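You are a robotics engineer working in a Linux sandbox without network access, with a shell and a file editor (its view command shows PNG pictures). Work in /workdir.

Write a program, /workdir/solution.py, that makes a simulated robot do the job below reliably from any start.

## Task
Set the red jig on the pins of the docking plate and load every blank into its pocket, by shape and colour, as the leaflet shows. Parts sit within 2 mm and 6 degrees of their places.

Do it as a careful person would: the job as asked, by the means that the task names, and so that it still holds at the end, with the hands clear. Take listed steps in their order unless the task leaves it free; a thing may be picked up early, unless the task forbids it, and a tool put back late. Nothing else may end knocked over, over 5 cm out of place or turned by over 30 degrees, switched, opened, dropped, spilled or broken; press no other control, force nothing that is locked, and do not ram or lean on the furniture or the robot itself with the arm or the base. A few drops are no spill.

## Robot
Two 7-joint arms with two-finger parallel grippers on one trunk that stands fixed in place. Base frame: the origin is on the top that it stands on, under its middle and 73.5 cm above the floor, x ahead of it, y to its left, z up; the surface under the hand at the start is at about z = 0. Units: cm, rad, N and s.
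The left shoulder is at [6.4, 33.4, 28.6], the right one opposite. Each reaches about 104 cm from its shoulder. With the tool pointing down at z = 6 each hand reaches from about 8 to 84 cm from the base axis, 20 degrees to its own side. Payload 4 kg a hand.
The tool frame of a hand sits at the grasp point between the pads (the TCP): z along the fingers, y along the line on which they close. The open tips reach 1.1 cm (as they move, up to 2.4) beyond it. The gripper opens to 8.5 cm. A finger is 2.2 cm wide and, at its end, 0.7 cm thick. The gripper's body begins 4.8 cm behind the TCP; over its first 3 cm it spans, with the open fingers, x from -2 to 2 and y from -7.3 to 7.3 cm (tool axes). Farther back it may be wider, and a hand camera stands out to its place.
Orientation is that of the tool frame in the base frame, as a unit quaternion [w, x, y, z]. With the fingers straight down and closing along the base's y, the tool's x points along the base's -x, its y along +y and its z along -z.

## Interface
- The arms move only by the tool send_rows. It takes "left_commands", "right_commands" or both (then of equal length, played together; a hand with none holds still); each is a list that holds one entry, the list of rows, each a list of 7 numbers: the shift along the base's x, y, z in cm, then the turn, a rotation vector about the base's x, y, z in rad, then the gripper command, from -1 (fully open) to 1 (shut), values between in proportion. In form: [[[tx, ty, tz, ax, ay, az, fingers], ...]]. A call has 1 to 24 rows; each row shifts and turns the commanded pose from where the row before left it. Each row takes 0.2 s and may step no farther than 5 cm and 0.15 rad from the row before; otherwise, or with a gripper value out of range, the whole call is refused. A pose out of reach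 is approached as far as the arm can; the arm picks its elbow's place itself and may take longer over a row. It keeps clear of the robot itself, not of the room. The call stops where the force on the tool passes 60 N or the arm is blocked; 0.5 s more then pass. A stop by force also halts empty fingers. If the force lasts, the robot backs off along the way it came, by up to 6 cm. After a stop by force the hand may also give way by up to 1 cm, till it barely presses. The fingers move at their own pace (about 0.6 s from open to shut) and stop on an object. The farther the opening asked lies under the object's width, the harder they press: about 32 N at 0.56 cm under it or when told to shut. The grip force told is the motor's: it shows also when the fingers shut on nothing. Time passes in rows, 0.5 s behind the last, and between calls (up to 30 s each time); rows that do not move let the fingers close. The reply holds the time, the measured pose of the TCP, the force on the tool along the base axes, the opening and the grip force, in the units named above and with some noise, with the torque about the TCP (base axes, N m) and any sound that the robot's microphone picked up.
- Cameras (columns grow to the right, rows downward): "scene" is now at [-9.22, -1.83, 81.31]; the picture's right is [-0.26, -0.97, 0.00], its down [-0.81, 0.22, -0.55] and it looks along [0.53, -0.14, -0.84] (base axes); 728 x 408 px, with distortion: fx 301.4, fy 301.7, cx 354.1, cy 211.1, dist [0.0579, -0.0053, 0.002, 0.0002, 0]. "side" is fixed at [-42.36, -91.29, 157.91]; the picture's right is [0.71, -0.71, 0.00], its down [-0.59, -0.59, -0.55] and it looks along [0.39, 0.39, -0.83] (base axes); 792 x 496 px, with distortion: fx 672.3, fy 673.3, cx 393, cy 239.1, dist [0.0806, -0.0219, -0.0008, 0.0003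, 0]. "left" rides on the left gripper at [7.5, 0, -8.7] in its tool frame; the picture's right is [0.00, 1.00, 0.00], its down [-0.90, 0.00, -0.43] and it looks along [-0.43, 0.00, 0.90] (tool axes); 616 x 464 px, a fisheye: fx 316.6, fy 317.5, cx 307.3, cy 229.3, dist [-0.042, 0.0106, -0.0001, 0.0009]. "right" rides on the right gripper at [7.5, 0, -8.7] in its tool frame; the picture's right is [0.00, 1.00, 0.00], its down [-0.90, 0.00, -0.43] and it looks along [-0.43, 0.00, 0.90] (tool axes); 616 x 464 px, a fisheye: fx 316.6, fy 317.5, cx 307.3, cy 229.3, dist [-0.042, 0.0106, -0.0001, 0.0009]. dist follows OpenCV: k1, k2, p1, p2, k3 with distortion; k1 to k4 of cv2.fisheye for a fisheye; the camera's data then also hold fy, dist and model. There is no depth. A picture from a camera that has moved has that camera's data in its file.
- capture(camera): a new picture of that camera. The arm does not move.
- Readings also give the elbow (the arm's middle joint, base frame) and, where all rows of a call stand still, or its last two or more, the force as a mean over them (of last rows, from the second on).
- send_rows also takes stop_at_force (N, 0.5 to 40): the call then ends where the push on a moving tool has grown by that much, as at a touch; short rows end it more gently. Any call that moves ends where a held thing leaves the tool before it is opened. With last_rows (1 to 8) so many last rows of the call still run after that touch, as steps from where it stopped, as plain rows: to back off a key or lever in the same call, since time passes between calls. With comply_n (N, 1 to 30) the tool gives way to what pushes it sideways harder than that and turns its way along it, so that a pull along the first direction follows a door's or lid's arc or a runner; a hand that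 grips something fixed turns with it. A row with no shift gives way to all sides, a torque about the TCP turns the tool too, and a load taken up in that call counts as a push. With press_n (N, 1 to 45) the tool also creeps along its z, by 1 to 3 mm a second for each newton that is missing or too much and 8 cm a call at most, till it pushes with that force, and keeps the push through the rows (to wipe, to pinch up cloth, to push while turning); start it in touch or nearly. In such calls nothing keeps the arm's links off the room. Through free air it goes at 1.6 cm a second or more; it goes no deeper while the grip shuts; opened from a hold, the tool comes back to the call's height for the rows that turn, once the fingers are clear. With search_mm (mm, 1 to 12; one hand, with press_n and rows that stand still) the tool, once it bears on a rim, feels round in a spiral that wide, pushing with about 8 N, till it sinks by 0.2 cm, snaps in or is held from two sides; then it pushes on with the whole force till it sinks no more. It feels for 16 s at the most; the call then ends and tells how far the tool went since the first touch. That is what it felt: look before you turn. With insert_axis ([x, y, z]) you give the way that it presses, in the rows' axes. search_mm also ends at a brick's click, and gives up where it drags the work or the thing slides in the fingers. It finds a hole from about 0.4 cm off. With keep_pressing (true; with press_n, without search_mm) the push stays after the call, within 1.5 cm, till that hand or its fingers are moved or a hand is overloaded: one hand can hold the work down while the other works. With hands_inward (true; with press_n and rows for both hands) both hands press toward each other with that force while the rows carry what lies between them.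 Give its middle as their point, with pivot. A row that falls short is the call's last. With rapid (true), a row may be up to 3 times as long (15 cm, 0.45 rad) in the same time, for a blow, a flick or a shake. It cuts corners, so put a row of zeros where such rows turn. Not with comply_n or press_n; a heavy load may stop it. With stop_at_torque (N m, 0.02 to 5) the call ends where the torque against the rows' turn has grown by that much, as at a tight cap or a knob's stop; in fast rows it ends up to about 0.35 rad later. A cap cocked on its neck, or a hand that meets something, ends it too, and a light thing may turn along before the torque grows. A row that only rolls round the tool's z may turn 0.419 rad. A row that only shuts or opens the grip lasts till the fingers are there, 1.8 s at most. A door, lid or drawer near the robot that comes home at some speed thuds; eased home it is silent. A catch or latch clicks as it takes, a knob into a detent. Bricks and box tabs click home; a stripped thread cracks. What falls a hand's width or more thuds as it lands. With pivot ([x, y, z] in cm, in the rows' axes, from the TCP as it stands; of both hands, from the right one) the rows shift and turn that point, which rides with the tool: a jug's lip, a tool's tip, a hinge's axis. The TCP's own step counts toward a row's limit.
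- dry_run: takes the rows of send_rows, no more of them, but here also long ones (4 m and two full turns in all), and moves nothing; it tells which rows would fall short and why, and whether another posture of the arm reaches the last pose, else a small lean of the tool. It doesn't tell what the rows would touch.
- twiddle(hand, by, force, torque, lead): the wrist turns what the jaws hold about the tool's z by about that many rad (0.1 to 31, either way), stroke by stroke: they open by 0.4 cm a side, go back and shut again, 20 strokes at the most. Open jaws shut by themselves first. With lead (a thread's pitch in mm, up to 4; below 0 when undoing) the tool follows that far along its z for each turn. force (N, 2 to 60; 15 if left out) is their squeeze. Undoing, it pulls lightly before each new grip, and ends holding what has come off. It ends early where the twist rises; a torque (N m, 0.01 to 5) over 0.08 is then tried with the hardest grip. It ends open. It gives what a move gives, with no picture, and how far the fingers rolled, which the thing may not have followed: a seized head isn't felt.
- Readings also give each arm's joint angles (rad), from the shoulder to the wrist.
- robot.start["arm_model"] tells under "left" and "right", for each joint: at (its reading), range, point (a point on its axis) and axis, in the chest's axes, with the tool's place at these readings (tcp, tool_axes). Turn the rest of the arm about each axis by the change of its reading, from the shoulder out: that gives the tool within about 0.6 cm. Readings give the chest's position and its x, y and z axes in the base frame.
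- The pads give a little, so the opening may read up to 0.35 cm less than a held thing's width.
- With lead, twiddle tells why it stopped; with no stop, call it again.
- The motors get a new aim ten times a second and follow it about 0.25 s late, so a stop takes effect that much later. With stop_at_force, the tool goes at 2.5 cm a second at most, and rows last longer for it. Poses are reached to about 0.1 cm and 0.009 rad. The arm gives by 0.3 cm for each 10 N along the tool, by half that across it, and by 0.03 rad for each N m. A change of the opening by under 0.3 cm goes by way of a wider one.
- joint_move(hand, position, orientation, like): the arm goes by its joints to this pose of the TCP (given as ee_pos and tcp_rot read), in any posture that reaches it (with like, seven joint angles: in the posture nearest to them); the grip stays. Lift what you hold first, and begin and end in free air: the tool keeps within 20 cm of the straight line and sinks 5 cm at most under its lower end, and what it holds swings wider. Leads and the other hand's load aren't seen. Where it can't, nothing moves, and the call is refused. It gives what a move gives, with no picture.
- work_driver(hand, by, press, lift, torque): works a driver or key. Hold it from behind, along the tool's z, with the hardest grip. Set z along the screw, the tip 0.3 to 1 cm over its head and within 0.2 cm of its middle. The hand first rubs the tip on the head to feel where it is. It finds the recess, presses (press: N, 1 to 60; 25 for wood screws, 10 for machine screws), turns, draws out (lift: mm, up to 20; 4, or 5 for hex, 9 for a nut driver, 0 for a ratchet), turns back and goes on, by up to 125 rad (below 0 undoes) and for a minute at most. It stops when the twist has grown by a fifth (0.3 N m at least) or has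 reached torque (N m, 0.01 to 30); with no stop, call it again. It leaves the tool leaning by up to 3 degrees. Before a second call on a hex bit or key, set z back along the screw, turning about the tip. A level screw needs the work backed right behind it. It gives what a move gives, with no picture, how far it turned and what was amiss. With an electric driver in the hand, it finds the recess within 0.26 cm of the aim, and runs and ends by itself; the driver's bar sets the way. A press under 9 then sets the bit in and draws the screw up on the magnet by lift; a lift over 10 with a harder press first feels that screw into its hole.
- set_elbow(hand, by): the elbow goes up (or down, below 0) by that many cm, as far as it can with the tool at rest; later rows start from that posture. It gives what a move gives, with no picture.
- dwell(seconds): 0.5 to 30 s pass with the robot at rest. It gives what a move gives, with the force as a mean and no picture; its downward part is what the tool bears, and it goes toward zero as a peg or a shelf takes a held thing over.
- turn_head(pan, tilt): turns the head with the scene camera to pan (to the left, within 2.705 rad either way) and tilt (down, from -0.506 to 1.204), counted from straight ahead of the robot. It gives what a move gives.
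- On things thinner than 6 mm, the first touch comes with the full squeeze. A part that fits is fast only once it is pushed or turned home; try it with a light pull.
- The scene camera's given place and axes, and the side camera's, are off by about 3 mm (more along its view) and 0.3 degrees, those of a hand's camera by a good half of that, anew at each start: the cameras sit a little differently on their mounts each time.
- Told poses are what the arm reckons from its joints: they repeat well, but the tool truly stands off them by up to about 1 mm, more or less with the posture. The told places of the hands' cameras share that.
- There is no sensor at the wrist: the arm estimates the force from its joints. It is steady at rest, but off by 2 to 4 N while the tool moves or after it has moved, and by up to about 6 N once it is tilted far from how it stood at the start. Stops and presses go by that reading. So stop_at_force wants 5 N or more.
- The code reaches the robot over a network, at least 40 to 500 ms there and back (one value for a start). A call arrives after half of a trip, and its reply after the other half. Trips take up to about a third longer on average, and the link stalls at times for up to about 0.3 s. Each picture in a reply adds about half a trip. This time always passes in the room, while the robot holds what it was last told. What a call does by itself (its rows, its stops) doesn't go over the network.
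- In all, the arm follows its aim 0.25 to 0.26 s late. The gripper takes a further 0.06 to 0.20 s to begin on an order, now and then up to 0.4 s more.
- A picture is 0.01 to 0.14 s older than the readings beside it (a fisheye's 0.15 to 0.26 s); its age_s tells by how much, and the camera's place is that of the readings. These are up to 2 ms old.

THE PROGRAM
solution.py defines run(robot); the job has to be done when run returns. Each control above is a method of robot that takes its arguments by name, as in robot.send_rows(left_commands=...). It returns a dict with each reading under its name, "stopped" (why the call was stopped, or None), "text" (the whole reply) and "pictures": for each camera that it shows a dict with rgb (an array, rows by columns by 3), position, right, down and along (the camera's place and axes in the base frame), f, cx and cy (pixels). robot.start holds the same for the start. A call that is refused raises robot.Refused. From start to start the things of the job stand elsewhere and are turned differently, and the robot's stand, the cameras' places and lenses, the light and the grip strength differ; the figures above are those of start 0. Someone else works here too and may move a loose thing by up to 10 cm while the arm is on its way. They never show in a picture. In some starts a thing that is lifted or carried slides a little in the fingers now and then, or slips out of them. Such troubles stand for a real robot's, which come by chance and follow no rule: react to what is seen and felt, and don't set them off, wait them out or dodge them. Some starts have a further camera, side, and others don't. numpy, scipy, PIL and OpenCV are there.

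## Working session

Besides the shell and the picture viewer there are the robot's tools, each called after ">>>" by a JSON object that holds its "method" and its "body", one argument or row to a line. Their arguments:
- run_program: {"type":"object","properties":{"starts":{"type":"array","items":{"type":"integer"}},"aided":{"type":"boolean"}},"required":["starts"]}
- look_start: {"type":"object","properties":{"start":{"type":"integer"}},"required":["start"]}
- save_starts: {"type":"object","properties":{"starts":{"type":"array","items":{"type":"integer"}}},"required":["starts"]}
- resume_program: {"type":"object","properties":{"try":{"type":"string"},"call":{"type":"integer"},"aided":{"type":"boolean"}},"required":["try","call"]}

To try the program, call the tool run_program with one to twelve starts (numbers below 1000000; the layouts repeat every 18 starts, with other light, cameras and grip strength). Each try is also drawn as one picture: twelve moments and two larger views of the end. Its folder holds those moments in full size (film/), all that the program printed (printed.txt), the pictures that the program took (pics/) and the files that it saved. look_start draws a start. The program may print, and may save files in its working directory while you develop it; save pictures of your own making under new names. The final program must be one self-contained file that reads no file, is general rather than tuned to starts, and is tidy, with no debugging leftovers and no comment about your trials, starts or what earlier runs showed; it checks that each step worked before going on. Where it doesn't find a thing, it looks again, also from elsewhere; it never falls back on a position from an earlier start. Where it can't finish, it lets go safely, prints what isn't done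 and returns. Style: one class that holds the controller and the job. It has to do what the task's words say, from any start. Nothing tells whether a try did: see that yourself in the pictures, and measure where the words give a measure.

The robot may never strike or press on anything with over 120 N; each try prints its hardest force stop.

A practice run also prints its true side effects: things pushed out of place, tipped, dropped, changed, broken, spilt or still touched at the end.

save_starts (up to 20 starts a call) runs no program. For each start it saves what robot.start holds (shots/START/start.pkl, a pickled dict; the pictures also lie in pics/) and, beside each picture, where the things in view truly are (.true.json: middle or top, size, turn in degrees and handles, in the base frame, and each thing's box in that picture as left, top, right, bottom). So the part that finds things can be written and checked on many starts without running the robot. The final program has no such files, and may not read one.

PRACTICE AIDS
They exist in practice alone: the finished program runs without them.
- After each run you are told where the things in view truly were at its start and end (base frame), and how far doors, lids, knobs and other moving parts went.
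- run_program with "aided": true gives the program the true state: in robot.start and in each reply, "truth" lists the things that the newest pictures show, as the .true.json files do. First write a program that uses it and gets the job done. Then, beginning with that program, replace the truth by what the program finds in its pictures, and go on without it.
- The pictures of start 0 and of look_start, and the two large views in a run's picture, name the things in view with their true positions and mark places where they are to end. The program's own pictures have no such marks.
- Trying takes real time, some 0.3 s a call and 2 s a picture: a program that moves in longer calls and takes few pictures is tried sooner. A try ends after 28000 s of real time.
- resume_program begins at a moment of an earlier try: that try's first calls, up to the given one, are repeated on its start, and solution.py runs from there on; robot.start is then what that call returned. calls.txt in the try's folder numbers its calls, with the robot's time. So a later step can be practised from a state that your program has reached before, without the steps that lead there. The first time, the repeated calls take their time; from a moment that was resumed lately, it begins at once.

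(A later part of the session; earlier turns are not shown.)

```bash
cd /workdir; sed -n 1,380p src/e_job.py
```

```text
# ---------------------------------------------------------------- the controller and the job

class JigLoader:
    """Finds the things on the bench, docks the jig and loads it; one hand works at a time."""

    def __init__(self, robot):
        self.robot, self.readings = robot, robot.start
        self.hand = "right"
        self.openings = {hand: FULL_OPENING for hand in SHOULDERS}
        self.scatter = np.zeros(6)  # the part of the last move's miss that the next move won't repeat
        self.setbacks = {hand: 0.0 for hand in SHOULDERS}  # added cost for a hand whose plans have failed
        self.mounts = {}  # each hand camera's correction, once it is measured
        self.plate = self.leaflet = None
        self.jig, self.docked = None, False
        self.loose, self.seated = [], {}  # the known blanks: lying about, and by pocket
        self.load = None  # the plan for what the hand holds
        self.astray = None  # a thing that has left the hand and has to be found again
        self.surveys = 0

    # ---- moving

    def pose(self):
        w, *xyz = self.readings[self.hand + "_tcp_rot"]
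        axes = Rotation.from_quat([*xyz, w]).as_matrix() * [-1, 1, -1]
        return pose_from(np.array(self.readings[self.hand + "_ee_pos"]) - TIP * axes[:, 2], axes)

    def width(self):
        return self.readings[self.hand + "_grip_width"]

    def from_here(self, path):
        poses = np.array([self.pose() - self.scatter, *path])
        poses[:, 3] = np.unwrap(poses[:, 3])
        return poses

    def send(self, rows, **options):
        """Play rows; tells whether they ran to their end. Raises if the load has left the fingers."""
        track = self.readings[self.hand + "_ee_pos"] + np.cumsum(rows, axis=0)[:, :3]
        for first in range(0, len(rows), 24):
            self.readings = self.robot.send_rows(**{self.hand + "_commands": [rows[first:first + 24]]}, **options)
            if self.load and abs(self.width() - self.load.width) > 0.5:
                row = np.linalg.norm(track - self.readings[self.hand + "_ee_pos"], axis=1).argmin()
                overrun = pose_of(*track[row] - track[max(row - 2, 0)])
                self.astray = SimpleNamespace(kind=self.load.kind, pose=self.load_pose() - overrun)
                load, self.load = self.load, None
                self.set_fingers(load.width + GRIP_PLAY)
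                raise RuntimeError(f"the {self.astray.kind} piece slipped out of the fingers")
            if self.readings["stopped"]:
                return False
        return True

    def rest(self, count=1):
        return count * [[0.0] * 6 + [1 - 2 * self.openings[self.hand] / FULL_OPENING]]

    def move(self, *path, stride, rest=0, **options):
        """Lead the hand through poses, pausing at each corner; tells whether it got to the end."""
        poses, rows = self.from_here(path), []
        for leg in zip(poses, poses[1:]):
            if not rows or np.abs(leg[1] - leg[0]).max() > 0.01:
                rows += self.rest(len(rows) > 0) + rows_along(between(leg, stride, 0.14), self.openings[self.hand])
        arrived = self.send(rows + self.rest(rest), **options)
        miss = (self.pose() - poses[-1])[:3]
        self.scatter[:3] = 0.6 * miss * (arrived and np.linalg.norm(miss) < 0.2)
        return arrived

    def follow(self, path):
        """Go along a path through free air and come to rest."""
        stride = 4.0 if not self.load else 2.0 if self.load.kind == "jig" else 3.0
        if not self.move(*path, stride=stride, rest=2):
            raise RuntimeError(f"the {self.hand} hand was stopped on its way: {self.readings['stopped']}")

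    def rise(self, height):
        self.move(raised(self.pose(), height), stride=1.5, rest=2)

    def set_fingers(self, opening):
        self.openings[self.hand] = opening
        self.send(self.rest(2))

    def in_reach(self, path):
        rows = rows_along(between(self.from_here(path), 40, 1.6), self.openings[self.hand])
        try:
            return "fall short" not in self.robot.dry_run(**{self.hand + "_commands": [rows]})["text"]
        except self.robot.Refused:
            return False

    def raise_elbow(self):
        """Bring the elbow back to the top, which the plans count on, where it has drifted aside."""
        top = SHOULDERS[self.hand][2] + UPPER_ARM * np.cos(arm_state(self.hand, self.pose()).lean)
        if self.readings[self.hand + "_elbow"][2] < top - 1.5:
            self.readings = self.robot.set_elbow(hand=self.hand, by=30)

    def unwind(self):
        """In free air, take out the twist that the shoulder or the wrist has gathered."""
        _, second, third, fourth, _, sixth, last = self.readings[self.hand + "_joint angles"]
        here, shoulder = self.pose()[:3], SHOULDERS[self.hand]
        if here[2] > 18 and sheet_gap(self.leaflet, here) > 8 and (abs(third) > 0.6 or second < 0 or abs(last) > 2.5):
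            way = np.arctan2(here[1] - shoulder[1], here[0] - shoulder[0])
            x, y, z, w = Rotation.from_matrix(axes_of(pose_of(*here, way + PI)) * [-1, 1, -1]).as_quat().tolist()
            like = np.array([-np.sign(shoulder[1]) * way, max(second, 0.3), 0, fourth, 0, sixth, 0])
            self.readings = self.robot.joint_move(hand=self.hand, position=self.readings[self.hand + "_ee_pos"],
                                                  orientation=[w, x, y, z], like=like.tolist())

    # ---- planning

    def fixtures(self):
        """What stands fixed: the table, the plate and its pins, the wall, the neighbours and the robot's stand."""
        solids = [solid(rectangle(300, 300), pose_of(0, 0, 0), floor=True), solid(PLATE, self.plate, floor=True),
                  solid(rectangle(150, 20), combined(self.plate, pose_of(0, BENCH_BACK + 20, 99)))]
        solids += [solid(regular(6, 1.1), combined(self.plate, pose_of(x, 0, PIN_HEIGHT))) for x in PINS]
        solids += [solid(rectangle(20, 99), combined(self.plate, pose_of(side * (BENCH_SIDE + 25), 0, 20)))
                   for side in (-1, 1)]
        return solids + [solid(polygon, pose_of(*top), depth) for polygon, top, depth in STAND]

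    def solids(self, ignored=None):
        """All that a hand has to keep off."""
        solids = self.fixtures()
        if self.jig and self.jig is not ignored:
            solids += [solid(JIG.outline, self.jig.pose, floor=True), solid_of(self.jig)]
        return solids + [solid_of(blank) for blank in [*self.loose, *self.seated.values()] if blank is not ignored]

    def gaps(self, points, solids):
        """How far, up to 1 cm, each set of points keeps from the leaflet and from each solid."""
        gaps = [sheet_gap(self.leaflet, points) - 0.4] + [solid_gap(body, points) for body in solids]
        return np.minimum(np.stack([gap.min(axis=-1) for gap in gaps], axis=-1), 1)

    def crowding(self, poses, points, ignored=None):
        """The cost of how close a hand comes to things at each pose; endless where it would touch."""
        gaps = self.gaps(placed(points, poses), self.solids(ignored))
        return np.where(gaps.min(axis=-1) < 0.12, np.inf, 8 * (np.maximum(0.8 - gaps, 0) ** 2).sum(axis=-1))

    def routes(self, start, goal, points, need, ignored=None):
        """Paths on which these points of the hand keep clear and the arm in its range, the easiest first."""
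        ends, solids = np.array([start, goal]), self.solids(ignored)
        room = np.minimum(self.gaps(placed(points, ends), solids).min(axis=0), need) - 0.03
        least = min(arm_state(self.hand, ends).slack.min(), 0.0) - 0.02

        def passable(poses):
            arm = arm_state(self.hand, poses)
            return (arm.slack.min() >= least and np.abs(np.diff(arm.roll)).max() < 2
                    and all((self.gaps(placed(points, part), solids) >= room).all() for part in (poses[::6], poses)))

        for path in paths_between(start, goal):
            if passable(between(path, 1.5, 0.12)):
                yield list(between(path, 1000, 3.0)[1:])

    def free_routes(self, goal, opening):
        return self.routes(self.pose(), goal, hand_points(opening), 0.95)

    def laden_routes(self, start, goal, plan):
        points = np.vstack([hand_points(plan.width), placed(skin_of(plan.kind), inverse(plan.hold))])
        return self.routes(start, goal, points, 0.6, plan.thing)

    def place_costs(self, kind, target, ignored):
        """For each grip on a thing, the hand's pose at a target, and for each hand the cost of getting there."""
        holds, widths, _, _ = grips_of(kind)
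        places = combined(target, holds)
        costs = self.crowding(places, np.array([hand_points(width, RELEASE_PLAY) for width in widths]), ignored)
        costs += 25 * np.maximum(-holds[:, 5] - 0.45, 0)  # too flat a view to aim by
        return places, {hand: costs + strain(hand, places, raised(places, LIFT)) for hand in SHOULDERS}

    def plans(self, thing, target):
        """Ways to pick a thing up, the cheapest first; those without a place need a new grip on the way."""
        holds, widths, costs, alike = grips_of(thing.kind)
        picks = combined(thing.pose, holds)
        looks = combined(picks, pose_of(0, 0, JIG_STANDOFF if thing.kind == "jig" else STANDOFF))
        places, ends = self.place_costs(thing.kind, target, thing)
        least = min((costs + end).min() for end in ends.values())
        fingers = np.array([hand_points(width, play_for(thing.kind)) for width in widths])
        costs = costs + self.crowding(picks, fingers, thing) + self.crowding(looks, fingers, thing)
        plans = []
        for hand in SHOULDERS if np.isfinite(least) else ():
            rolls = arm_state(hand, picks).roll
            totals = costs + strain(hand, picks, looks, raised(picks, LIFT)) + self.setbacks[hand]
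            totals += 5.0 * (hand != ("left" if thing.kind == "jig" else "right")) + 2.0 * (hand != self.hand)
            ready = self.close_to(looks) * (hand == self.hand)
            if hand == self.hand:
                totals += 0.3 * np.abs(rolls - arm_state(hand, self.pose()).roll) - ready
            turns = np.abs(rolls[:, None] - arm_state(hand, places).roll)
            direct = np.where(alike, (totals - 1.5 * ready)[:, None] + ends[hand] + 0.3 * turns - least, np.inf)
            choices = [(direct[i, j], i, j) for i in np.argsort(direct.min(axis=1))[:10]
                       for j in np.argsort(direct[i])[:2]]
            choices += [(totals[i] + 6, i, None) for i in np.argsort(totals)[:10] if thing.kind != "jig"]
            plans += [SimpleNamespace(cost=cost, hand=hand, thing=thing, kind=thing.kind, width=widths[i],
                                      look=looks[i], pick=picks[i], hold=holds[i if j is None else j],
                                      place=None if j is None else places[j])
                      for cost, i, j in choices if np.isfinite(cost)]
        return sorted(plans, key=lambda plan: plan.cost)

    def close_to(self, poses):
        """Whether the hand is all but at each of these poses."""
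        offsets = poses - self.pose()
        return (np.linalg.norm(offsets[..., :3], axis=-1) < 2) & (np.abs(wrap(offsets[..., 3:])).max(axis=-1) < 0.25)

    def routed(self, plan):
        """Give a plan its paths; tells whether the arm can go all of its way."""
        plan.approach = next(self.free_routes(plan.look, plan.width + play_for(plan.kind)), None)
        plan.carry = [raised(plan.pick, LIFT)]
        if plan.approach is None:
            return False
        if plan.place is None:
            return self.in_reach([*plan.approach, plan.pick, *plan.carry])
        onward = next(self.laden_routes(plan.carry[0], raised(plan.place, LIFT), plan), None)
        plan.carry += onward or []
        return onward is not None and self.in_reach([*plan.approach, plan.pick, *plan.carry, plan.place])

    def choose(self, things, target):
        """The easiest plan for one of these things that an arm can follow, or None."""
        plans = sorted((plan for thing in things for plan in self.plans(thing, target)), key=lambda plan: plan.cost)
        for hand in dict.fromkeys(plan.hand for plan in plans):
            self.use(hand)
            for prepare in (self.raise_elbow, self.park):
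                prepare()
                for plan in [plan for plan in plans if plan.hand == hand][:30]:
                    if self.routed(plan):
                        return plan
            self.setbacks[hand] += 10
        return None

    def travel(self, goals):
        """Take the empty hand to the first of these poses that it can get to; tells whether it could."""
        self.raise_elbow()
        for goal in goals:
            for path in islice(self.free_routes(goal, self.openings[self.hand]), 2):
                if self.in_reach(path):
                    self.follow(path)
                    return True
        return False

    def views_of(self, hand, point, distance, yaw):
        """Hand poses from which its camera looks at a point, the best first."""
        aims = np.array([pose_of(*point, yaw + turn, 0, tilt) for turn in np.arange(-PI, PI, PI / 8) for tilt in TILTS])
        poses = combined(aims, pose_of(0, 0, distance))
        costs = np.abs(aims[:, 3] - yaw) + tilt_cost(aims[:, 5]) + strain(hand, poses)
        costs += self.crowding(poses, hand_points(self.openings[hand], 2.0))
        return [poses[index] for index in np.argsort(costs)[:8] if np.isfinite(costs[index])]

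    def look_at(self, point, distance, yaw=None):
        """A picture of a point from about that far beyond the fingertips."""
        for _ in range(2):
            if self.travel(self.views_of(self.hand, point, distance, self.pose()[3] if yaw is None else yaw)):
                return self.capture()
            self.park()
        raise RuntimeError(f"the {self.hand} hand can't get a view of {np.round(point)}")

    def look_round(self, point, distances):
        """Pictures of a point from several sides."""
        x, y = SHOULDERS[self.hand][:2] - point[:2]
        turns = np.linspace(-1.8, 1.8, len(distances)) * (1 if wrap(self.pose()[3] - np.arctan2(y, x)) < 0 else -1)
        return [self.look_at(point, distance, np.arctan2(y, x) + turn) for turn, distance in zip(turns, distances)]

    def park(self):
        """Take the hand up and aside, out of the other one's way and the scene camera's sight."""
        side = np.sign(SHOULDERS[self.hand][1])
        spot = np.array([46, side * max(side * self.plate[1] + 42, 48), 8])
        for _ in range(2):
            self.unwind()
            in_the_way = side * (spot[1] - self.pose()[1]) > 6 or self.pose()[2] < 20
            if in_the_way and not self.travel(self.views_of(self.hand, spot, 20, self.pose()[3])):
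                self.rise(max(22 - self.pose()[2], 0))

    def use(self, hand):
        """Change to this hand, with its camera calibrated."""
        if hand != self.hand:
            self.park()
            self.hand = hand
        if hand not in self.mounts:
            self.calibrate()

    # ---- looking

    def capture(self):
        """A view from the working hand's camera, with its fingers masked out."""
        view = make_view(self.robot.capture(camera=self.hand)["pictures"][self.hand])
        sections = finger_sections(self.width())
        parts = [placed(np.vstack(pair) * [1, side, 1], self.pose())
                 for pair in zip(sections, sections[1:]) for side in (1, -1)]
        return without(remounted(view, self.mounts.get(self.hand, np.zeros(6))), parts, 5)

    def scene(self):
        return make_view(self.robot.capture(camera="scene")["pictures"]["scene"])

    def on_bench(self, points):
        x, y, _ = np.moveaxis(seen_from(self.plate, points), -1, 0)
        return (np.abs(x) < BENCH_SIDE) & (-BENCH_FRONT < y) & (y < BENCH_BACK)

    def in_the_open(self, view, spot):
        """Whether a spot lies on the bare bench, with no fixture between it and the camera."""
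        return (self.on_bench(spot) and polygon_gap(PLATE, seen_from(self.plate, spot)) > 0.5
                and self.gaps(np.linspace(spot, view.place, 40), self.fixtures()).min() > -0.2)

    def leaflet_corners(self):
        corners = rectangle(SHEET_HALF_WIDTH, SHEET_LENGTH / 2) + [0, SHEET_LENGTH / 2]
        return placed(sheet_points(*corners.T), self.leaflet)

    def find_fixtures(self):
        """Find the plate and the leaflet with the scene camera, clearing its sight and turning it if need be."""
        view = make_view(self.robot.start["pictures"]["scene"])
        for pan, tilt in ((0.0, 0.95), (-0.4, 0.95), (0.4, 0.95), (0.0, 0.8), (0.0, 1.1)):
            plate_score, plate = spot_plate(view, (38, 0), 35)
            plate = fit_edges([view], outline(PLATE, 0.5), plate, [1, 1, 0, 0.1, 0, 0], (3, 2, 2)).pose
            leaflet_score, leaflet = spot_leaflet(view, plate)
            if plate_score > 0.55 and leaflet_score > 0.5:
                self.plate, self.leaflet = plate, leaflet
                return view
            for self.hand in SHOULDERS:
                here, aside = self.pose(), 1.7 * SHOULDERS[self.hand][1]
                self.follow([raised(here, max(31 - here[2], 0)), pose_of(44, aside, 31, here[3])])
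            self.readings = self.robot.turn_head(pan=pan, tilt=tilt)
            view = self.scene()
        raise RuntimeError("the docking plate or the leaflet is nowhere in sight")

    def find_jig(self, view):
        """Find the jig among the reddest places on the bench with the scene camera."""
        grid = level_grid(np.array([*self.plate[:2], JIG_HEIGHT]), BENCH_SIDE, 1.0)
        for pan in (0.4, 0.0, -0.4, 0.8, None):
            view = without(view, [self.leaflet_corners()])
            red = np.clip(sample(redness(view.rgb), project(view, grid)), 0, 0.5)
            red = cv2.blur(red * (in_sight(view, grid) & self.on_bench(grid)), (17, 17))
            peaks = (red == cv2.dilate(red, np.ones((21, 21), np.uint8))) & (red > 0.04)
            for centre in grid[peaks][np.argsort(-red[peaks])][:3]:
                score, pose = spot_jig(view, centre, 9)
                if score > 0.35:
                    self.jig = SimpleNamespace(kind="jig", pose=pose)
                    return
            if pan is not None:
                self.park()
                self.readings = self.robot.turn_head(pan=pan, tilt=0.95)
                view = self.scene()
        raise RuntimeError("the jig is nowhere in sight")

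    def fit_jig(self, views, pose, freedom, reaches, hidden=(), **options):
        """Refine the jig's pose on what the handle and the blanks leave in sight of its face."""
        bodies = [body_of("jig", pose), *hidden, *(body_of(blank.kind, blank.pose) for blank in self.seated.values())]
        return fit_edges([without(view, bodies, 4) for view in views], jig_edges(0.4), pose, freedom, reaches,
                         into_red=True, **options)

    def sight_jig(self, view, near):
        """The jig's pose in a hand camera's view, level or not, or None."""
        for height in (near[2], JIG_HEIGHT, JIG_HEIGHT + 0.8, JIG_HEIGHT + 1.8):
            pose = spot_jig(view, np.array([*near[:2], height]), 12)[1]
            fit = self.fit_jig([view], pose, [1, 1, 0.5, 0.1, 0.05, 0.05], (12, 8, 5, 3, 2))
            if fit.share > 0.55 and fit.count > 100:
                return fit.pose
        return None

    def refind_jig(self):
        """Find the jig with the scene camera, when a hand's camera has missed it."""
        self.park()
        self.find_jig(self.scene())

    def calibrate(self):
        """Measure how the hand's camera sits on its mount, from three views of the jig."""
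        for _ in range(3):
            views = self.look_round(self.jig.pose[:3], (16, 8, 12))
            pose = self.sight_jig(views[-1], self.jig.pose)
            if pose is None:
                self.refind_jig()
                continue
            self.jig.pose = pose
            fit = self.fit_jig(views, resting(pose, (JIG_HEIGHT, JIG_HEIGHT + PLATE_HEIGHT), 0.6),
                               [0.5, 0.5, 0, 0.03, 0, 0], (12, 8, 5, 3, 2, 2),
                               mount_freedom=np.repeat([0.25, 0.006], 3))
            if fit.share > 0.7:
                self.jig.pose, self.mounts[self.hand] = fit.pose, fit.mount
                return
        raise RuntimeError(f"the {self.hand} camera's views of the jig don't agree")

    def measure_plate(self):
        """Measure the plate from two sides, and move the leaflet by what the scene camera was off."""
        for distance in (15, 20, 12):
            views = self.look_round(self.plate[:3], (distance, distance))
            fit = fit_edges(views, outline(PLATE, 0.3), spot_plate(views[0], self.plate, 4)[1],
                            [0.5, 0.5, 0, 0.05, 0, 0], (4, 3, 2, 2))
            if fit.share > 0.5:
                self.leaflet = combined(fit.pose, combined(inverse(self.plate), self.leaflet))
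                self.plate = fit.pose
                return
        raise RuntimeError("the plate's edges can't be made out")
```

```bash
cd /workdir; sed -n 381,720p src/e_job.py
```

```text
    def note_blanks(self, view, expected=()):
        """Bring the list of loose blanks up to date with what a view shows on the table."""
        upper, lower = ([blank for blank in self.loose if perched(blank) == up] for up in (True, False))
        view = without(view, [body_of(blank.kind, blank.pose) for blank in upper], 4)
        found = [identify_blank(view, blank.pose[:3]) for blank in expected]
        for spot in blank_spots(view)[:30]:
            pixel = pixel_size(view, spot)
            if pixel < 0.25 and self.in_the_open(view, spot):
                better = [blank for blank in [*found, *lower] if blank.pixel < 1.3 * pixel
                          and blank.score > SURE and np.linalg.norm(blank.pose[:2] - spot[:2]) < 0.8]
                found += better[:1] or [identify_blank(view, spot)]
        kept = sorted((blank for blank in found if blank.score > LIKELY), key=lambda blank: -blank.score)
        for blank in lower:
            plain = (pixel_size(view, blank.pose[:3]) < 0.09 and self.in_the_open(view, blank.pose[:3])
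                     and in_sight(view, placed(regular(8, 2.2), blank.pose)).all())
            if not plain and all(blank is not other for other in expected):
                kept.append(blank)
        self.loose = []
        for blank in kept:
            if all(np.linalg.norm(blank.pose[:2] - other.pose[:2]) > 2.2 for other in self.loose):
                self.loose.append(blank)
        self.loose += upper

    def surplus(self):
        """A blank, seen only from afar, of a kind of which more are listed than the leaflet shows; or None."""
        listed = [blank.kind for blank in [*self.loose, *self.seated.values()]]
        return min((blank for blank in self.loose if blank.pixel > 0.08 and blank.score > 0
                    and listed.count(blank.kind) > sum(pocket[0] == blank.kind for pocket in POCKETS)),
                   key=lambda blank: blank.score, default=None)

    def survey(self):
        """Look closely at a blank that may be mistaken, or else over the next part of the bench."""
        spots = placed(list(product(np.arange(-44, 50, 22), np.arange(-26, 25, 22))), self.plate) * [1, 1, 0]
        spots = [spot for spot in spots
                 if sheet_gap(self.leaflet, spot) > 2 and polygon_gap(PLATE, seen_from(self.plate, spot)) > 0]
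        spots.sort(key=lambda spot: np.linalg.norm(seen_from(self.plate, spot)[:2] - (30, -2)))
        rounds, index = divmod(self.surveys, len(spots))
        spot, distance, doubtful = spots[index], 19 - 5 * (rounds % 2), self.surplus()
        if doubtful:
            spot, distance, doubtful.score = doubtful.pose[:3], 7, 0.0
        else:
            self.surveys += 1
        for hand in sorted(SHOULDERS, key=lambda hand: abs(SHOULDERS[hand][1] - spot[1] + 25)):
            x, y = SHOULDERS[hand][:2] - spot[:2]
            goals = self.views_of(hand, spot, distance, np.arctan2(y, x) + 2.1 * rounds)
            if goals:
                self.use(hand)
                if self.travel(goals):
                    self.note_blanks(self.capture(), [doubtful] if doubtful else [])
                    return

    def observe(self, thing):
        """Look at a thing from just before the grip; gives it as it lies now, or None if it isn't there."""
        view = self.capture()
        if thing.kind == "jig":
            pose = self.sight_jig(view, thing.pose)
            if pose is None:
                return self.refind_jig()
            thing.pose = pose
            return thing
        if perched(thing):
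            fit = fit_edges([view], blank_edges(SHAPES[thing.kind]), thing.pose,
                            [0.2, 0.2, 0, 0.05, 0, 0], (5, 3, 2))
            if fit.share < 0.35:
                self.loose = [blank for blank in self.loose if blank is not thing]
                self.astray = thing
                raise RuntimeError(f"the {thing.kind} blank isn't where it fell")
            thing.pose = fit.pose
            return thing
        self.note_blanks(view, [thing])
        return next((blank for blank in self.loose if blank.kind == thing.kind
                     and np.linalg.norm(blank.pose[:2] - thing.pose[:2]) < 2), None)

    def load_pose(self):
        return combined(self.pose(), inverse(self.load.hold))

    def target_of(self, index):
        """Where the jig (no index) or a pocket's blank has to be."""
        return raised(self.plate, JIG_HEIGHT) if index is None else pocket_pose(index, self.jig.pose)

    def sits_in_pocket(self, index, views):
        """Whether the views show a blank lying flat and square in its pocket; several also tell its height."""
        kind, target, several = POCKETS[index][0], self.target_of(index), len(views) > 1
        shape, views = SHAPES[kind], [without(view, [body_of("jig", self.jig.pose)]) for view in views]
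        freedom = [0.1, 0.1, 0.2 * several, 0.03 * (shape is not ROUND), 0.1 * several, 0.1 * several]
        fit = fit_edges(views, outline(shape.outline, 0.2), target, freedom, (4, 3, 2), silhouette=several)
        x, y, z = (fit.pose - target)[:3]
        if np.median(doubts_in(views, kind, target)) > 0.7:
            return False
        return fit.share > 0.5 and np.hypot(x, y) < 0.23 and -0.33 < z < 0.18 and apart(fit.pose, target)[1] < 0.14

    def find_astray(self):
        """Find a thing that has left the hand, wherever and however it lies."""
        kind, near = self.astray.kind, self.astray.pose
        if kind == "jig":
            self.jig.pose = pose_of(*near[:2], JIG_HEIGHT + 1.5, near[3])
            self.rise(8)
            pose = self.sight_jig(self.look_at(self.jig.pose[:3], 14), self.jig.pose)
            if pose is None:
                self.refind_jig()
            else:
                self.jig.pose = pose
        else:
            self.rise(max(9 - self.pose()[2], 0))
            self.set_fingers(FULL_OPENING)
            views = self.look_round(np.array([*near[:2], 2.0]), (10, 10, 10))
            for index, pocket in enumerate(POCKETS):
                empty = pocket[0] == kind and index not in self.seated
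                if empty and apart(self.target_of(index), near)[0] < 13 and self.sits_in_pocket(index, views):
                    self.seated[index] = SimpleNamespace(kind=kind, pose=self.target_of(index))
                    self.astray = None
                    return
            screens = [self.leaflet_corners(), body_of("jig", self.jig.pose)]
            blank = trace_blank([without(view, screens) for view in views], kind, near, self.solids())
            self.loose += [blank] if blank else []
            for view in views:
                self.note_blanks(view)
        self.astray = None

    # ---- handling

    def take(self, kind, target):
        """Find a thing of this kind, look at it closely, grip it and lift it."""
        self.setbacks = dict.fromkeys(SHOULDERS, 0.0)
        seen = next((blank for blank in self.loose if blank.kind == kind and perched(blank)), None)
        looks = surveys = 0
        while looks < LOOKS and surveys < SURVEYS:
            things = [self.jig] if kind == "jig" else [blank for blank in self.loose if blank.kind == kind]
            plan = seen and self.choose([seen], target) or self.choose(things, target)
            if plan is None and kind == "jig":
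                break
            if plan is None:
                seen, surveys = self.survey(), surveys + 1
            elif plan.thing is seen and self.close_to(plan.look):
                return self.grip(plan)
            else:
                self.openings[self.hand] = plan.width + play_for(kind)
                self.follow(plan.approach)
                seen, looks = self.observe(plan.thing), looks + 1
        raise LookupError(f"no {kind} piece that a hand can take was found")

    def grip(self, plan):
        """Grip a thing and carry it along the plan's path."""
        self.openings[self.hand] = plan.width + play_for(plan.kind)
        over = combined(plan.pick, pose_of(0, 0, 2.8 if plan.kind == "jig" else 1.8))
        gripped = self.move(over, plan.pick, stride=0.5, stop_at_force=10)
        if gripped:
            self.set_fingers(0.0)
            gripped = abs(self.width() - plan.width) < 0.25
        if not gripped:
            self.set_fingers(plan.width + play_for(plan.kind))
            self.move(plan.look, stride=1.5)
            raise RuntimeError(f"the grip on the {plan.kind} piece missed")
        self.loose = [blank for blank in self.loose if blank is not plan.thing]
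        miss = combined(inverse(plan.pick), self.pose()) * [1, 0, 1, 0, 0, 1]  # the fingers square up the rest
        self.load = changed(plan, hold=combined(plan.hold, miss))
        self.follow(plan.carry)

    def carry(self, place):
        """Bring the load over a place; tells whether there was a way."""
        for path in islice(self.laden_routes(self.pose(), raised(place, LIFT), self.load), 3):
            if self.in_reach([*path, place]):
                self.follow(path)
                return True
        return False

    def lower(self, place, over):
        """Lower the load straight down from a height till it bears on something; tells how high it stopped."""
        self.move(raised(place, over), raised(place, -0.4), stride=0.3, stop_at_force=8)
        return self.pose()[2] - place[2]

    def release(self):
        load, self.load = self.load, None
        self.set_fingers(load.width + RELEASE_PLAY)
        back = pose_of(0, 0, STANDOFF + 2 * (load.kind == "jig"))
        self.move(raised(self.pose(), 1.5), combined(self.pose(), back), stride=1.5, rest=2)

    def resting_places(self, target):
        """Poses for the load on the free table; first those from which a new grip brings it to its target easily."""
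        load, here = self.load, self.load_pose()
        if load.kind == "jig":
            yield resting(load.thing.pose, (JIG_HEIGHT,), 0.3)
            return
        spots = placed(list(product(np.arange(-40, 50, 3), np.arange(-24, 13, 3))), self.plate) * [1, 1, 0]
        patches = spots[:, None] + level_grid(np.array([0, 0, 0.4]), 3, 1.5).reshape(-1, 3)
        spots = spots[self.gaps(patches, self.solids()).min(axis=1) > 0.95]
        poses = np.array([pose_of(x, y, BLANK_HEIGHT, here[3] + turn)
                          for x, y, _ in spots for turn in np.arange(-PI, PI, PI / 4)])
        places = combined(poses, load.hold)
        costs = 0.1 * np.linalg.norm(poses[:, :2] - here[:2], axis=1) + 0.5 * np.abs(poses[:, 3] - here[3])
        costs += 0.05 * np.linalg.norm(poses[:, :2] - target[:2], axis=1)
        costs += strain(self.hand, places, raised(places, LIFT))
        best = np.argsort(costs)[:300]
        best = best[np.isfinite(costs[best] + self.crowding(places[best], hand_points(load.width, GRIP_PLAY)))]
        put_off = []
        for pose in poses[best[::3]]:
            plans = self.plans(SimpleNamespace(kind=load.kind, pose=pose), target)
            cost = min((plan.cost for plan in plans if plan.place is not None), default=np.inf)
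            if cost < 4.5:
                yield pose
            else:
                put_off.append((cost, pose))
        yield from (pose for _, pose in sorted(put_off, key=lambda pair: pair[0]))

    def set_down(self, target):
        """Put the load on a free spot of the table, to be gripped anew."""
        kind = self.load.kind
        for pose in islice(self.resting_places(target), 20):
            place = combined(pose, self.load.hold)
            if self.carry(place):
                if self.lower(raised(place, -0.5), 1.5) < 1.5 or kind == "jig":
                    self.release()
                    self.loose += [SimpleNamespace(kind=kind, pose=pose, pixel=1.0, score=0.0)] * (kind != "jig")
                    return
                self.rise(LIFT)
        raise RuntimeError(f"there is no free spot for the {kind} piece")

    def aim(self, index):
        """Look at the load and at where it has to go; gives the hand's pose that seats it."""
        view, load, pose = self.capture(), self.load, self.load_pose()
        if load.kind == "jig":
            fit = self.fit_jig([view], pose, [0.5, 0.5, 0.3, 0.03, 0.02, 0.08], (16, 10, 6, 3, 2, 2))
            if fit.share < 0.5:
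                raise RuntimeError("the jig in the hand can't be made out")
            load.hold = combined(inverse(fit.pose), self.pose())
            return combined(self.target_of(None), load.hold)
        jig = self.fit_jig([view], self.jig.pose, [0.1, 0.1, 0.03, 0.003, 0, 0], (4, 2, 2), [body_of(load.kind, pose)])
        fit = fit_held_blank(view, load.kind, pose, self.pose())
        if fit.share < 0.4:
            raise RuntimeError(f"the {load.kind} blank has slid in the fingers")
        return combined(pocket_pose(index, jig.pose), combined(inverse(fit.pose), self.pose()))

    def put(self, index):
        """Push the load home from over its place, feeling for the hole if it stops on the rim."""
        depth = PIN_HEIGHT if index is None else POCKET_DEPTH
        for _ in range(2):
            place = self.aim(index)
            height = self.lower(place, depth + 0.35)
            if 0.25 < height < depth + 0.4:
                self.send(self.rest(2), press_n=10, search_mm=4, insert_axis=[0, 0, -1])
                height = self.pose()[2] - place[2]
            if height < 0.33:
                return self.release()
            self.move(raised(self.pose(), 1.0), raised(place, LIFT), stride=1.0, rest=2)
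        raise RuntimeError(f"the {self.load.kind} piece doesn't go home")

    # ---- the job

    def check_placed(self, index):
        """Check by a picture that what was just let go sits in its place."""
        target = self.target_of(index)
        if index is None:
            self.jig.pose = target
            pose = self.sight_jig(self.capture(), target)
            distance, angle = (np.inf, 0) if pose is None else apart(pose, target)
            self.docked = distance < 0.35 and angle < 0.025
            self.astray = None if self.docked else self.jig
        elif self.sits_in_pocket(index, [self.capture()]):
            self.seated[index] = SimpleNamespace(kind=POCKETS[index][0], pose=target)
        else:
            self.astray = SimpleNamespace(kind=POCKETS[index][0], pose=target)
        if self.astray:
            raise RuntimeError(f"the {self.astray.kind} piece doesn't seem to sit right")

    def done(self, index):
        return self.docked if index is None else index in self.seated

    def bring(self, index):
        """Bring the jig (no index) or a pocket's blank to its place, recovering from what goes wrong."""
        kind, plate_searched = "jig" if index is None else POCKETS[index][0], False
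        for _ in range(ATTEMPTS):
            try:
                if self.load:
                    self.set_down(self.target_of(index))
                if self.astray:
                    self.find_astray()
                if self.done(index):
                    return
                self.take(kind, self.target_of(index))
                if self.load.place is not None:
                    self.put(index)
                    self.check_placed(index)
            except (RuntimeError, self.robot.Refused) as trouble:
                print(f"Trying again: {trouble}.")
            except LookupError as trouble:
                if plate_searched:
                    print(f"Giving this up for now: {trouble}.")
                    return
                self.astray, plate_searched = SimpleNamespace(kind=kind, pose=self.plate), True

    def inspect(self):
        """Look at the loaded jig from three sides; what doesn't sit right counts as astray again."""
        self.openings[self.hand] = FULL_OPENING
        views = self.look_round(self.jig.pose[:3], (13, 13, 13))
        for index in list(self.seated):
            if not self.sits_in_pocket(index, views):
                print(f"The {POCKETS[index][0]} blank of pocket {index + 1} doesn't seem to sit right.")
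                self.astray = self.seated.pop(index)
                self.find_astray()

    def finish(self):
        """Let go safely, take the hand clear and tell what isn't done."""
        try:
            if self.load:
                self.lower(raised(self.pose(), -8), 8)
                self.release()
            if self.plate is not None:
                self.park()
        except (RuntimeError, self.robot.Refused) as trouble:
            print(f"While taking the hand clear: {trouble}.")
        undone = [] if self.docked else ["the jig isn't on its pins"]
        undone += [f"pocket {index + 1} lacks its {pocket[0]} blank"
                   for index, pocket in enumerate(POCKETS) if not self.done(index)]
        print("Not done: " + "; ".join(undone) + "." if undone else "The jig is docked and loaded.")

    def run(self):
        try:
            self.find_jig(self.find_fixtures())
            self.use("left")
            self.measure_plate()
            self.bring(None)
            for _ in range(3 if self.docked else 0):
                for index in range(len(POCKETS)):
                    self.bring(index)
                if not self.load:
                    self.inspect()
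                if len(self.seated) == len(POCKETS):
                    break
        except (RuntimeError, self.robot.Refused) as trouble:
            print(f"Stopping: {trouble}.")
        finally:
            self.finish()


def run(robot):
    JigLoader(robot).run()
```

```bash
cd /workdir; cat dev/lib.py dev/mock.py dev/t12.py dev/t13.py dev/t9.py dev/crop.py; ls runs; nproc
```

```text
import sys,pickle,glob,json,time
sys.path.insert(0,'/workdir/dev')
from mont import mont
from cam import shot
_src=''.join(open(f).read() for f in sorted(glob.glob('/workdir/src/[a-y]_*.py')))
exec(compile(_src,'core','exec'))
np.set_printoptions(precision=2,suppress=True,linewidth=200)
def draw(im,view,pts,col,k=1):
    for u in project(view,pts):
        if np.all(np.abs(u)<5000): cv2.circle(im,tuple(((u+.5)*k).astype(int).tolist()),1 if k>1 else 0,col,-1)
def bgr(view,k=1):
    return cv2.resize(np.clip(view.rgb,0,255).astype(np.uint8)[:,:,::-1].copy(),None,fx=k,fy=k,interpolation=cv2.INTER_CUBIC)
def caps(run):
    C=pickle.load(open(f'/workdir/runs/{run}/caps.pkl','rb'))
    for c in C: c['run']=run
    return {c['n']:c for c in C}
def view_of(c,mask=True):
    v=make_view(dict(c['pic'],rgb=cv2.imread(f"/workdir/runs/{c['run']}/c{c['n']:04d}.png")[:,:,::-1]))
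    if c['cam']=='scene': return v
    if c['mount'] is not None: v=remounted(v,c['mount'])
    sections=finger_sections(c['width'])
    parts=[placed(np.vstack(pair)*[1,side,1],c['pose']) for pair in zip(sections,sections[1:]) for side in (1,-1)]
    return without(v,parts,5) if mask else v
"""Kinematic stand-in for the robot: tests planning only."""
from lib import *
import sys,copy
L=pickle.load(open('dev/layouts.pkl','rb'))
class Mock:
    class Refused(Exception): pass
    def __init__(s,lay,seed):
        s.start=copy.deepcopy(lay['start']); s.r=copy.deepcopy(s.start); s.things=[]; s.held=None; s.rows=0; s.calls=0; s.caps=0
        rng=np.random.default_rng(seed)
        for t in lay['things']:
            kind='jig' if t['name']=='red jig' else t['name'].split()[0]
            s.things.append(SimpleNamespace(kind=kind,pose=pose_of(*t['centre'][:2],1.0 if kind=='jig' else 1.4,np.radians(t['yaw']))))
        s.rng=rng
    def hp(s,h):
        w,*xyz=s.r[h+'_tcp_rot']; A=Rotation.from_quat([*xyz,w]).as_matrix()*[-1,1,-1]
        return pose_from(np.array(s.r[h+'_ee_pos'])-TIP*A[:,2],A)
    def send_rows(s,**k):
        h='left' if 'left_commands' in k else 'right'; rows=k[h+'_commands'][0]; assert 1<=len(rows)<=24; s.rows+=len(rows)+2.5; s.calls+=1
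        s.r=dict(s.r,stopped=None)
        for row in rows:
            assert np.linalg.norm(row[:3])<=5 and np.linalg.norm(row[3:6])<=0.15 and -1<=row[6]<=1,row
            w,*xyz=s.r[h+'_tcp_rot']; q=(Rotation.from_rotvec(row[3:6])*Rotation.from_quat([*xyz,w])).as_quat()
            s.r[h+'_tcp_rot']=[q[3],*q[:3]]; s.r[h+'_ee_pos']=list(np.array(s.r[h+'_ee_pos'])+row[:3])
            o=(1-row[6])*4.25; p=s.hp(h)
            if s.held and s.held[0]==h:
                t=s.held[1]; t.pose=combined(p,s.held[2]); floor=1.0 if t.kind=='jig' else 1.4
                if polygon_gap(PLATE,seen_from(s.job.plate,t.pose))<0: floor=1.8 if t.kind=='jig' else 2.6
                if t.pose[2]<floor-1e-3:
                    s.r[h+'_ee_pos'][2]+=floor-t.pose[2]; t.pose[2]=floor; s.r['stopped']='force'; break
                if o>0.1: s.held=None; s.r[h+'_grip_width']=o
            elif o<0.1:
                t=min(s.things,key=lambda t:np.linalg.norm(t.pose[:2]-p[:2])); s.held=(h,t,combined(inverse(p),t.pose)); s.r[h+'_grip_width']=s.job._plan.width
            else: s.r[h+'_grip_width']=o
        s.r[h+'_elbow']=[0,0,99]
        return s.r
    def dry_run(s,**k): s.calls+=1; return dict(text='ok')
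    def set_elbow(s,**k): return s.r
    joint_move=set_elbow
class Job(JigLoader):
    def __init__(s,robot,lay): super().__init__(robot); s.lay=lay; s.log=[]
    def find_fixtures(s): s.plate,s.leaflet=s.lay['plate'],s.lay['leaflet']
    def find_jig(s,v): s.jig=SimpleNamespace(kind='jig',pose=[t for t in s.robot.things if t.kind=='jig'][0].pose.copy())
    def capture(s): s.robot.caps+=1; return s.pose()
    def calibrate(s): s.look_round(s.jig.pose[:3],(16,8,12)); s.mounts[s.hand]=np.zeros(6)
    def measure_plate(s): s.look_round(s.plate[:3],(15,15))
    def note_blanks(s,p,expected=()):
        c=placed([(2,0,0)],p)[0]
        for t in s.robot.things:
            if t.kind!='jig' and t.pose[2]<1.5 and np.linalg.norm(t.pose[:2]-c[:2])<10+p[2]:
                s.loose=[b for b in s.loose if np.linalg.norm(b.pose[:2]-t.pose[:2])>1]+[SimpleNamespace(kind=t.kind,pose=t.pose.copy(),score=1,pixel=.1)]
    def observe(s,thing):
        v=s.capture()
        if thing.kind=='jig': return thing
        s.note_blanks(v); return min(s.loose,key=lambda b:np.linalg.norm(b.pose[:2]-thing.pose[:2]))
    def grip(s,plan):
        s._plan=plan; s.log.append(f"{plan.kind[:3]}{'' if plan.hand=='right' else 'L'}{'' if plan.place is not None else '*'}:{plan.pick[5]:.2f}/{plan.cost:.0f}".replace(':0.00',':').replace(':-0.00',':')); return super().grip(plan)
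    def aim(s,i): s.capture(); return s.load.place
    def sight_jig(s,v,n): return n
    def sits_in_pocket(s,i,v): return any(t.kind==POCKETS[i][0] and apart(t.pose,s.target_of(i))[0]<.1 for t in s.robot.things)
def trial(n,moves=0,seed=0):
    lay=L[n]; R=Mock(lay,seed); J=Job(R,lay); R.job=J; t0=time.time()
    if moves:
        J.find_fixtures(); J.find_jig(0); B=[t for t in R.things if t.kind!='jig']
        for t in R.rng.choice(B,moves,replace=False):
            for _ in range(50):
                a=R.rng.uniform(0,2*PI); p=t.pose+pose_of(*(R.rng.uniform(4,10)*np.array([np.cos(a),np.sin(a)])),0,R.rng.uniform(-1,1))
                J.loose=[u for u in B if u is not t]
                if J.gaps(placed(regular(12,2.3),raised(p,-1))[None],J.solids()).min()>0.3 and p[0]>3: t.pose=p; break
        J.loose=[]
    J.run()
    print(f'== {n} seed {seed} seated {len(J.seated)} cpu {time.time()-t0:.0f} sim {R.rows*.2:.0f} calls {R.calls} caps {R.caps} surveys {J.surveys}',' '.join(J.log),flush=True)
    return J
if __name__=='__main__':
    moves=int(sys.argv[1]); seed=int(sys.argv[2])
    for n in map(int,sys.argv[3:]): trial(n,moves,seed)
# trace on all recorded drops
from lib import *
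def cases(runs):
  for run in runs:
    C=caps(run); last=None
    for n,c in C.items():
        if 'find_astray' in c['stack'] and c['astray'] and c['astray'][0]!='jig':
            kind,near=c['astray']
            if last is not None and np.allclose(last,near): continue
            last=near
            known=[p for k,p in c['loose']+list(c['seated'].values()) if k==kind]
            ns=[m for m in C if m>=n][:3]
            T=[t for t in C[ns[-1]]['truth'] if t['name'].startswith(kind) and all(np.hypot(*(np.array(t['centre'][:2])-p[:2]))>1 for p in known)]
            T.sort(key=lambda t:np.hypot(*(np.array(t['centre'][:2])-near[:2])))
            J=JigLoader.__new__(JigLoader); J.leaflet=c['leaflet']; J.plate=c['plate']; N=SimpleNamespace; J.jig=N(kind='jig',pose=c['jig']); J.loose=[N(kind=k,pose=p) for k,p in c['loose']]; J.seated={i:N(kind=k,pose=p) for i,(k,p) in c['seated'].items()}
            views=[without(view_of(C[m]),[J.leaflet_corners(),body_of('jig',c['jig'])]) for m in ns]
            yield run,n,kind,near,views,J.solids(),T[0],c
def err(kind,pose,t):
    c=placed([(0,0,-0.7)],pose)[0]
    return f"{np.array(t['centre'])-c} yaw {np.degrees(wrap(np.radians(t['yaw'])-pose[3],2*PI/SHAPES[kind].repeats)):.0f} tilt {np.degrees(np.arccos(axes_of(pose)[2,2])):.0f}/{t['tilt']}"
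RUNS='009_start9 009_start5 010_start1 010_start2 010_start3 010_start9 010_start12 010_start17 012_start4 012_start7 012_start8'.split()
if __name__=='__main__':
  for run,n,kind,near,views,known,t,c in cases(sys.argv[1:] or RUNS):
    t0=time.time(); S=fallen_spots(views,near)
    d=[np.linalg.norm(s[:2]-t['centre'][:2]) for s in S]; i=int(np.argmin(d)) if d else -1
    b=trace_blank(views,kind,near,known)
    print(run,n,kind,'rank',i,'of',len(S),S and S[i]-t['centre']-[0,0,.7],'|',b and ('%.2f'%b.score,err(kind,b.pose,t)),'%.0fs'%(time.time()-t0),flush=True)
from t12 import *
for i,(run,n,kind,near,views,known,t,c) in enumerate(cases(sys.argv[1:])):
    out=[]
    for k in (kind,list(BLANKS)[i%6],list(BLANKS)[(i+3)%6]):
        kn=known+[solid(regular(8,1.4),pose_of(*np.array(x['centre'])+[0,0,.7])) for x in c['truth']+[t] if x['name'].startswith(k) and 'blank' in x['name']]
        b=trace_blank(views,k,near,kn)
        if b:
            x=min(c['truth'],key=lambda x:np.hypot(*(np.array(x['centre'][:2])-b.pose[:2])))
            out.append((k,round(b.score,2),b.pose,x['name'],round(np.hypot(*(np.array(x['centre'][:2])-b.pose[:2])),1)))
    print(run,n,kind,out,flush=True)
# list captures made in find_astray with the truth of the astray kind
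from lib import *
for run in sys.argv[1:]:
    C=caps(run); last=None
    for n,c in C.items():
        if 'find_astray' in c['stack'] and c['astray'] and c['astray'][0]!='jig':
            kind,near=c['astray']
            if last is not None and np.allclose(last,near): continue
            last=near
            known=[p for k,p in c['loose']+list(c['seated'].values()) if k==kind]
            T=[t for t in c['truth'] if t['name'].startswith(kind) and all(np.hypot(*(np.array(t['centre'][:2])-p[:2]))>1 for p in known)]
            T.sort(key=lambda t:np.hypot(*(np.array(t['centre'][:2])-near[:2])))
            print(run,n,kind,near[:3],[(t['centre'],t['yaw'],t['tilt']) for t in T[:1]])
# crop.py run:n:x,y,z ... -> dev/s1.png
from lib import *
ims=[]
for a in sys.argv[1:]:
    run,n,p=a.split(':'); C=caps(run); p=np.array(eval(p),float)
    ns=[m for m in C if m>=int(n)][:3]
    for m in ns:
        v=view_of(C[m]); u=project(v,p).astype(int); im=np.pad(bgr(v),((100,100),(100,100),(0,0)))
        u=np.clip(u,0,[615,463]); ims.append(cv2.resize(im[u[1]+20:u[1]+180,u[0]+20:u[0]+180],None,fx=1.6,fy=1.6,interpolation=cv2.INTER_CUBIC))
while len(ims)%6: ims.append(ims[0]*0)
cv2.imwrite('dev/s1.png',np.vstack([np.hstack(ims[i:i+6]) for i in range(0,len(ims),6)]))
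002_start0
003_start0
005_start16
006_start0
007_start0
008_start0
009_start16
009_start5
009_start9
010_start1
010_start12
010_start17
010_start2
010_start3
010_start9
012_start10
012_start11
012_start4
012_start6
012_start7
012_start8
2
```

```bash
cd /workdir; (timeout 560 python dev/mock.py 0 0 13 14 15 10 > dev/mock.out 2>&1 &) ; timeout 560 python dev/t13.py 012_start8 012_start7 010_start1 2>&1 | cut -c1-250; cat dev/mock.out
```

```text
012_start8 78 white []
012_start8 201 white []
012_start8 364 black []
012_start8 395 gold []
012_start8 438 beech []
012_start8 488 beech []
012_start8 606 white []
012_start7 167 yellow []
012_start7 187 yellow []
012_start7 206 yellow [('yellow', np.float64(0.57), array([33.19, -9.69,  1.4 ,  0.68,  0.  ,  0.  ]), 'gold round blank', np.float64(0.2))]
012_start7 297 yellow []
012_start7 444 black []
010_start1 111 white []
010_start1 224 yellow []
010_start1 406 beech []
010_start1 439 beech []
010_start1 472 beech [('beech', np.float64(0.57), array([27.21, 13.86,  4.  ,  1.56,  0.  ,  0.  ]), 'beech shield blank', np.float64(1.2))]
The jig is docked and loaded.
== 13 seed 0 seated 15 cpu 16 sim 340 calls 176 caps 60 surveys 1 jigL:-0.17/-0 whi:/-2 whi:/-2 whi:/-2 whi:/-1 blu:/-2 yel:/-2 yel:/-2 blu:/-2 gol:/-2 bla:-0.17/-1 gol:-0.17/0 bla:-0.35/3 bee:/-2 bee:/-2 bee:-0.52/5
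The jig is docked and loaded.
== 14 seed 0 seated 15 cpu 15 sim 351 calls 179 caps 60 surveys 1 jigL:/-2 whi:/-2 whi:/-2 whi:/-1 whi:-0.35/1 blu:/-2 yel:/-2 yel:/-2 blu:/-2 gol:/-2 bla:-0.35/1 gol:/-1 bla:-0.52/6 bee:/-2 bee:/-2 bee:-0.35/-1
The jig is docked and loaded.
== 15 seed 0 seated 15 cpu 15 sim 336 calls 179 caps 61 surveys 2 jigL:/-1 whi:/-2 whi:/-2 whi:/-2 whi:-0.35/2 blu:/-2 yel:/-2 yel:-0.35/0 blu:/-2 gol:-0.17/1 bla:/-1 gol:-0.35/1 bla:-0.35/2 bee:/-2 bee:/-2 bee:-0.17/-2
The jig is docked and loaded.
== 10 seed 0 seated 15 cpu 16 sim 347 calls 182 caps 60 surveys 1 jigL:/-2 whi:/-2 whi:/-2 whi:/-2 whi:/-1 blu:/-2 yel:/-1 yel:-0.35/1 blu:/-2 gol:/-2 bla:/-1 gol:-0.17/-1 bla:-0.35/2 bee:0.17/-1 bee:/-2 beeL:0.35/4
```

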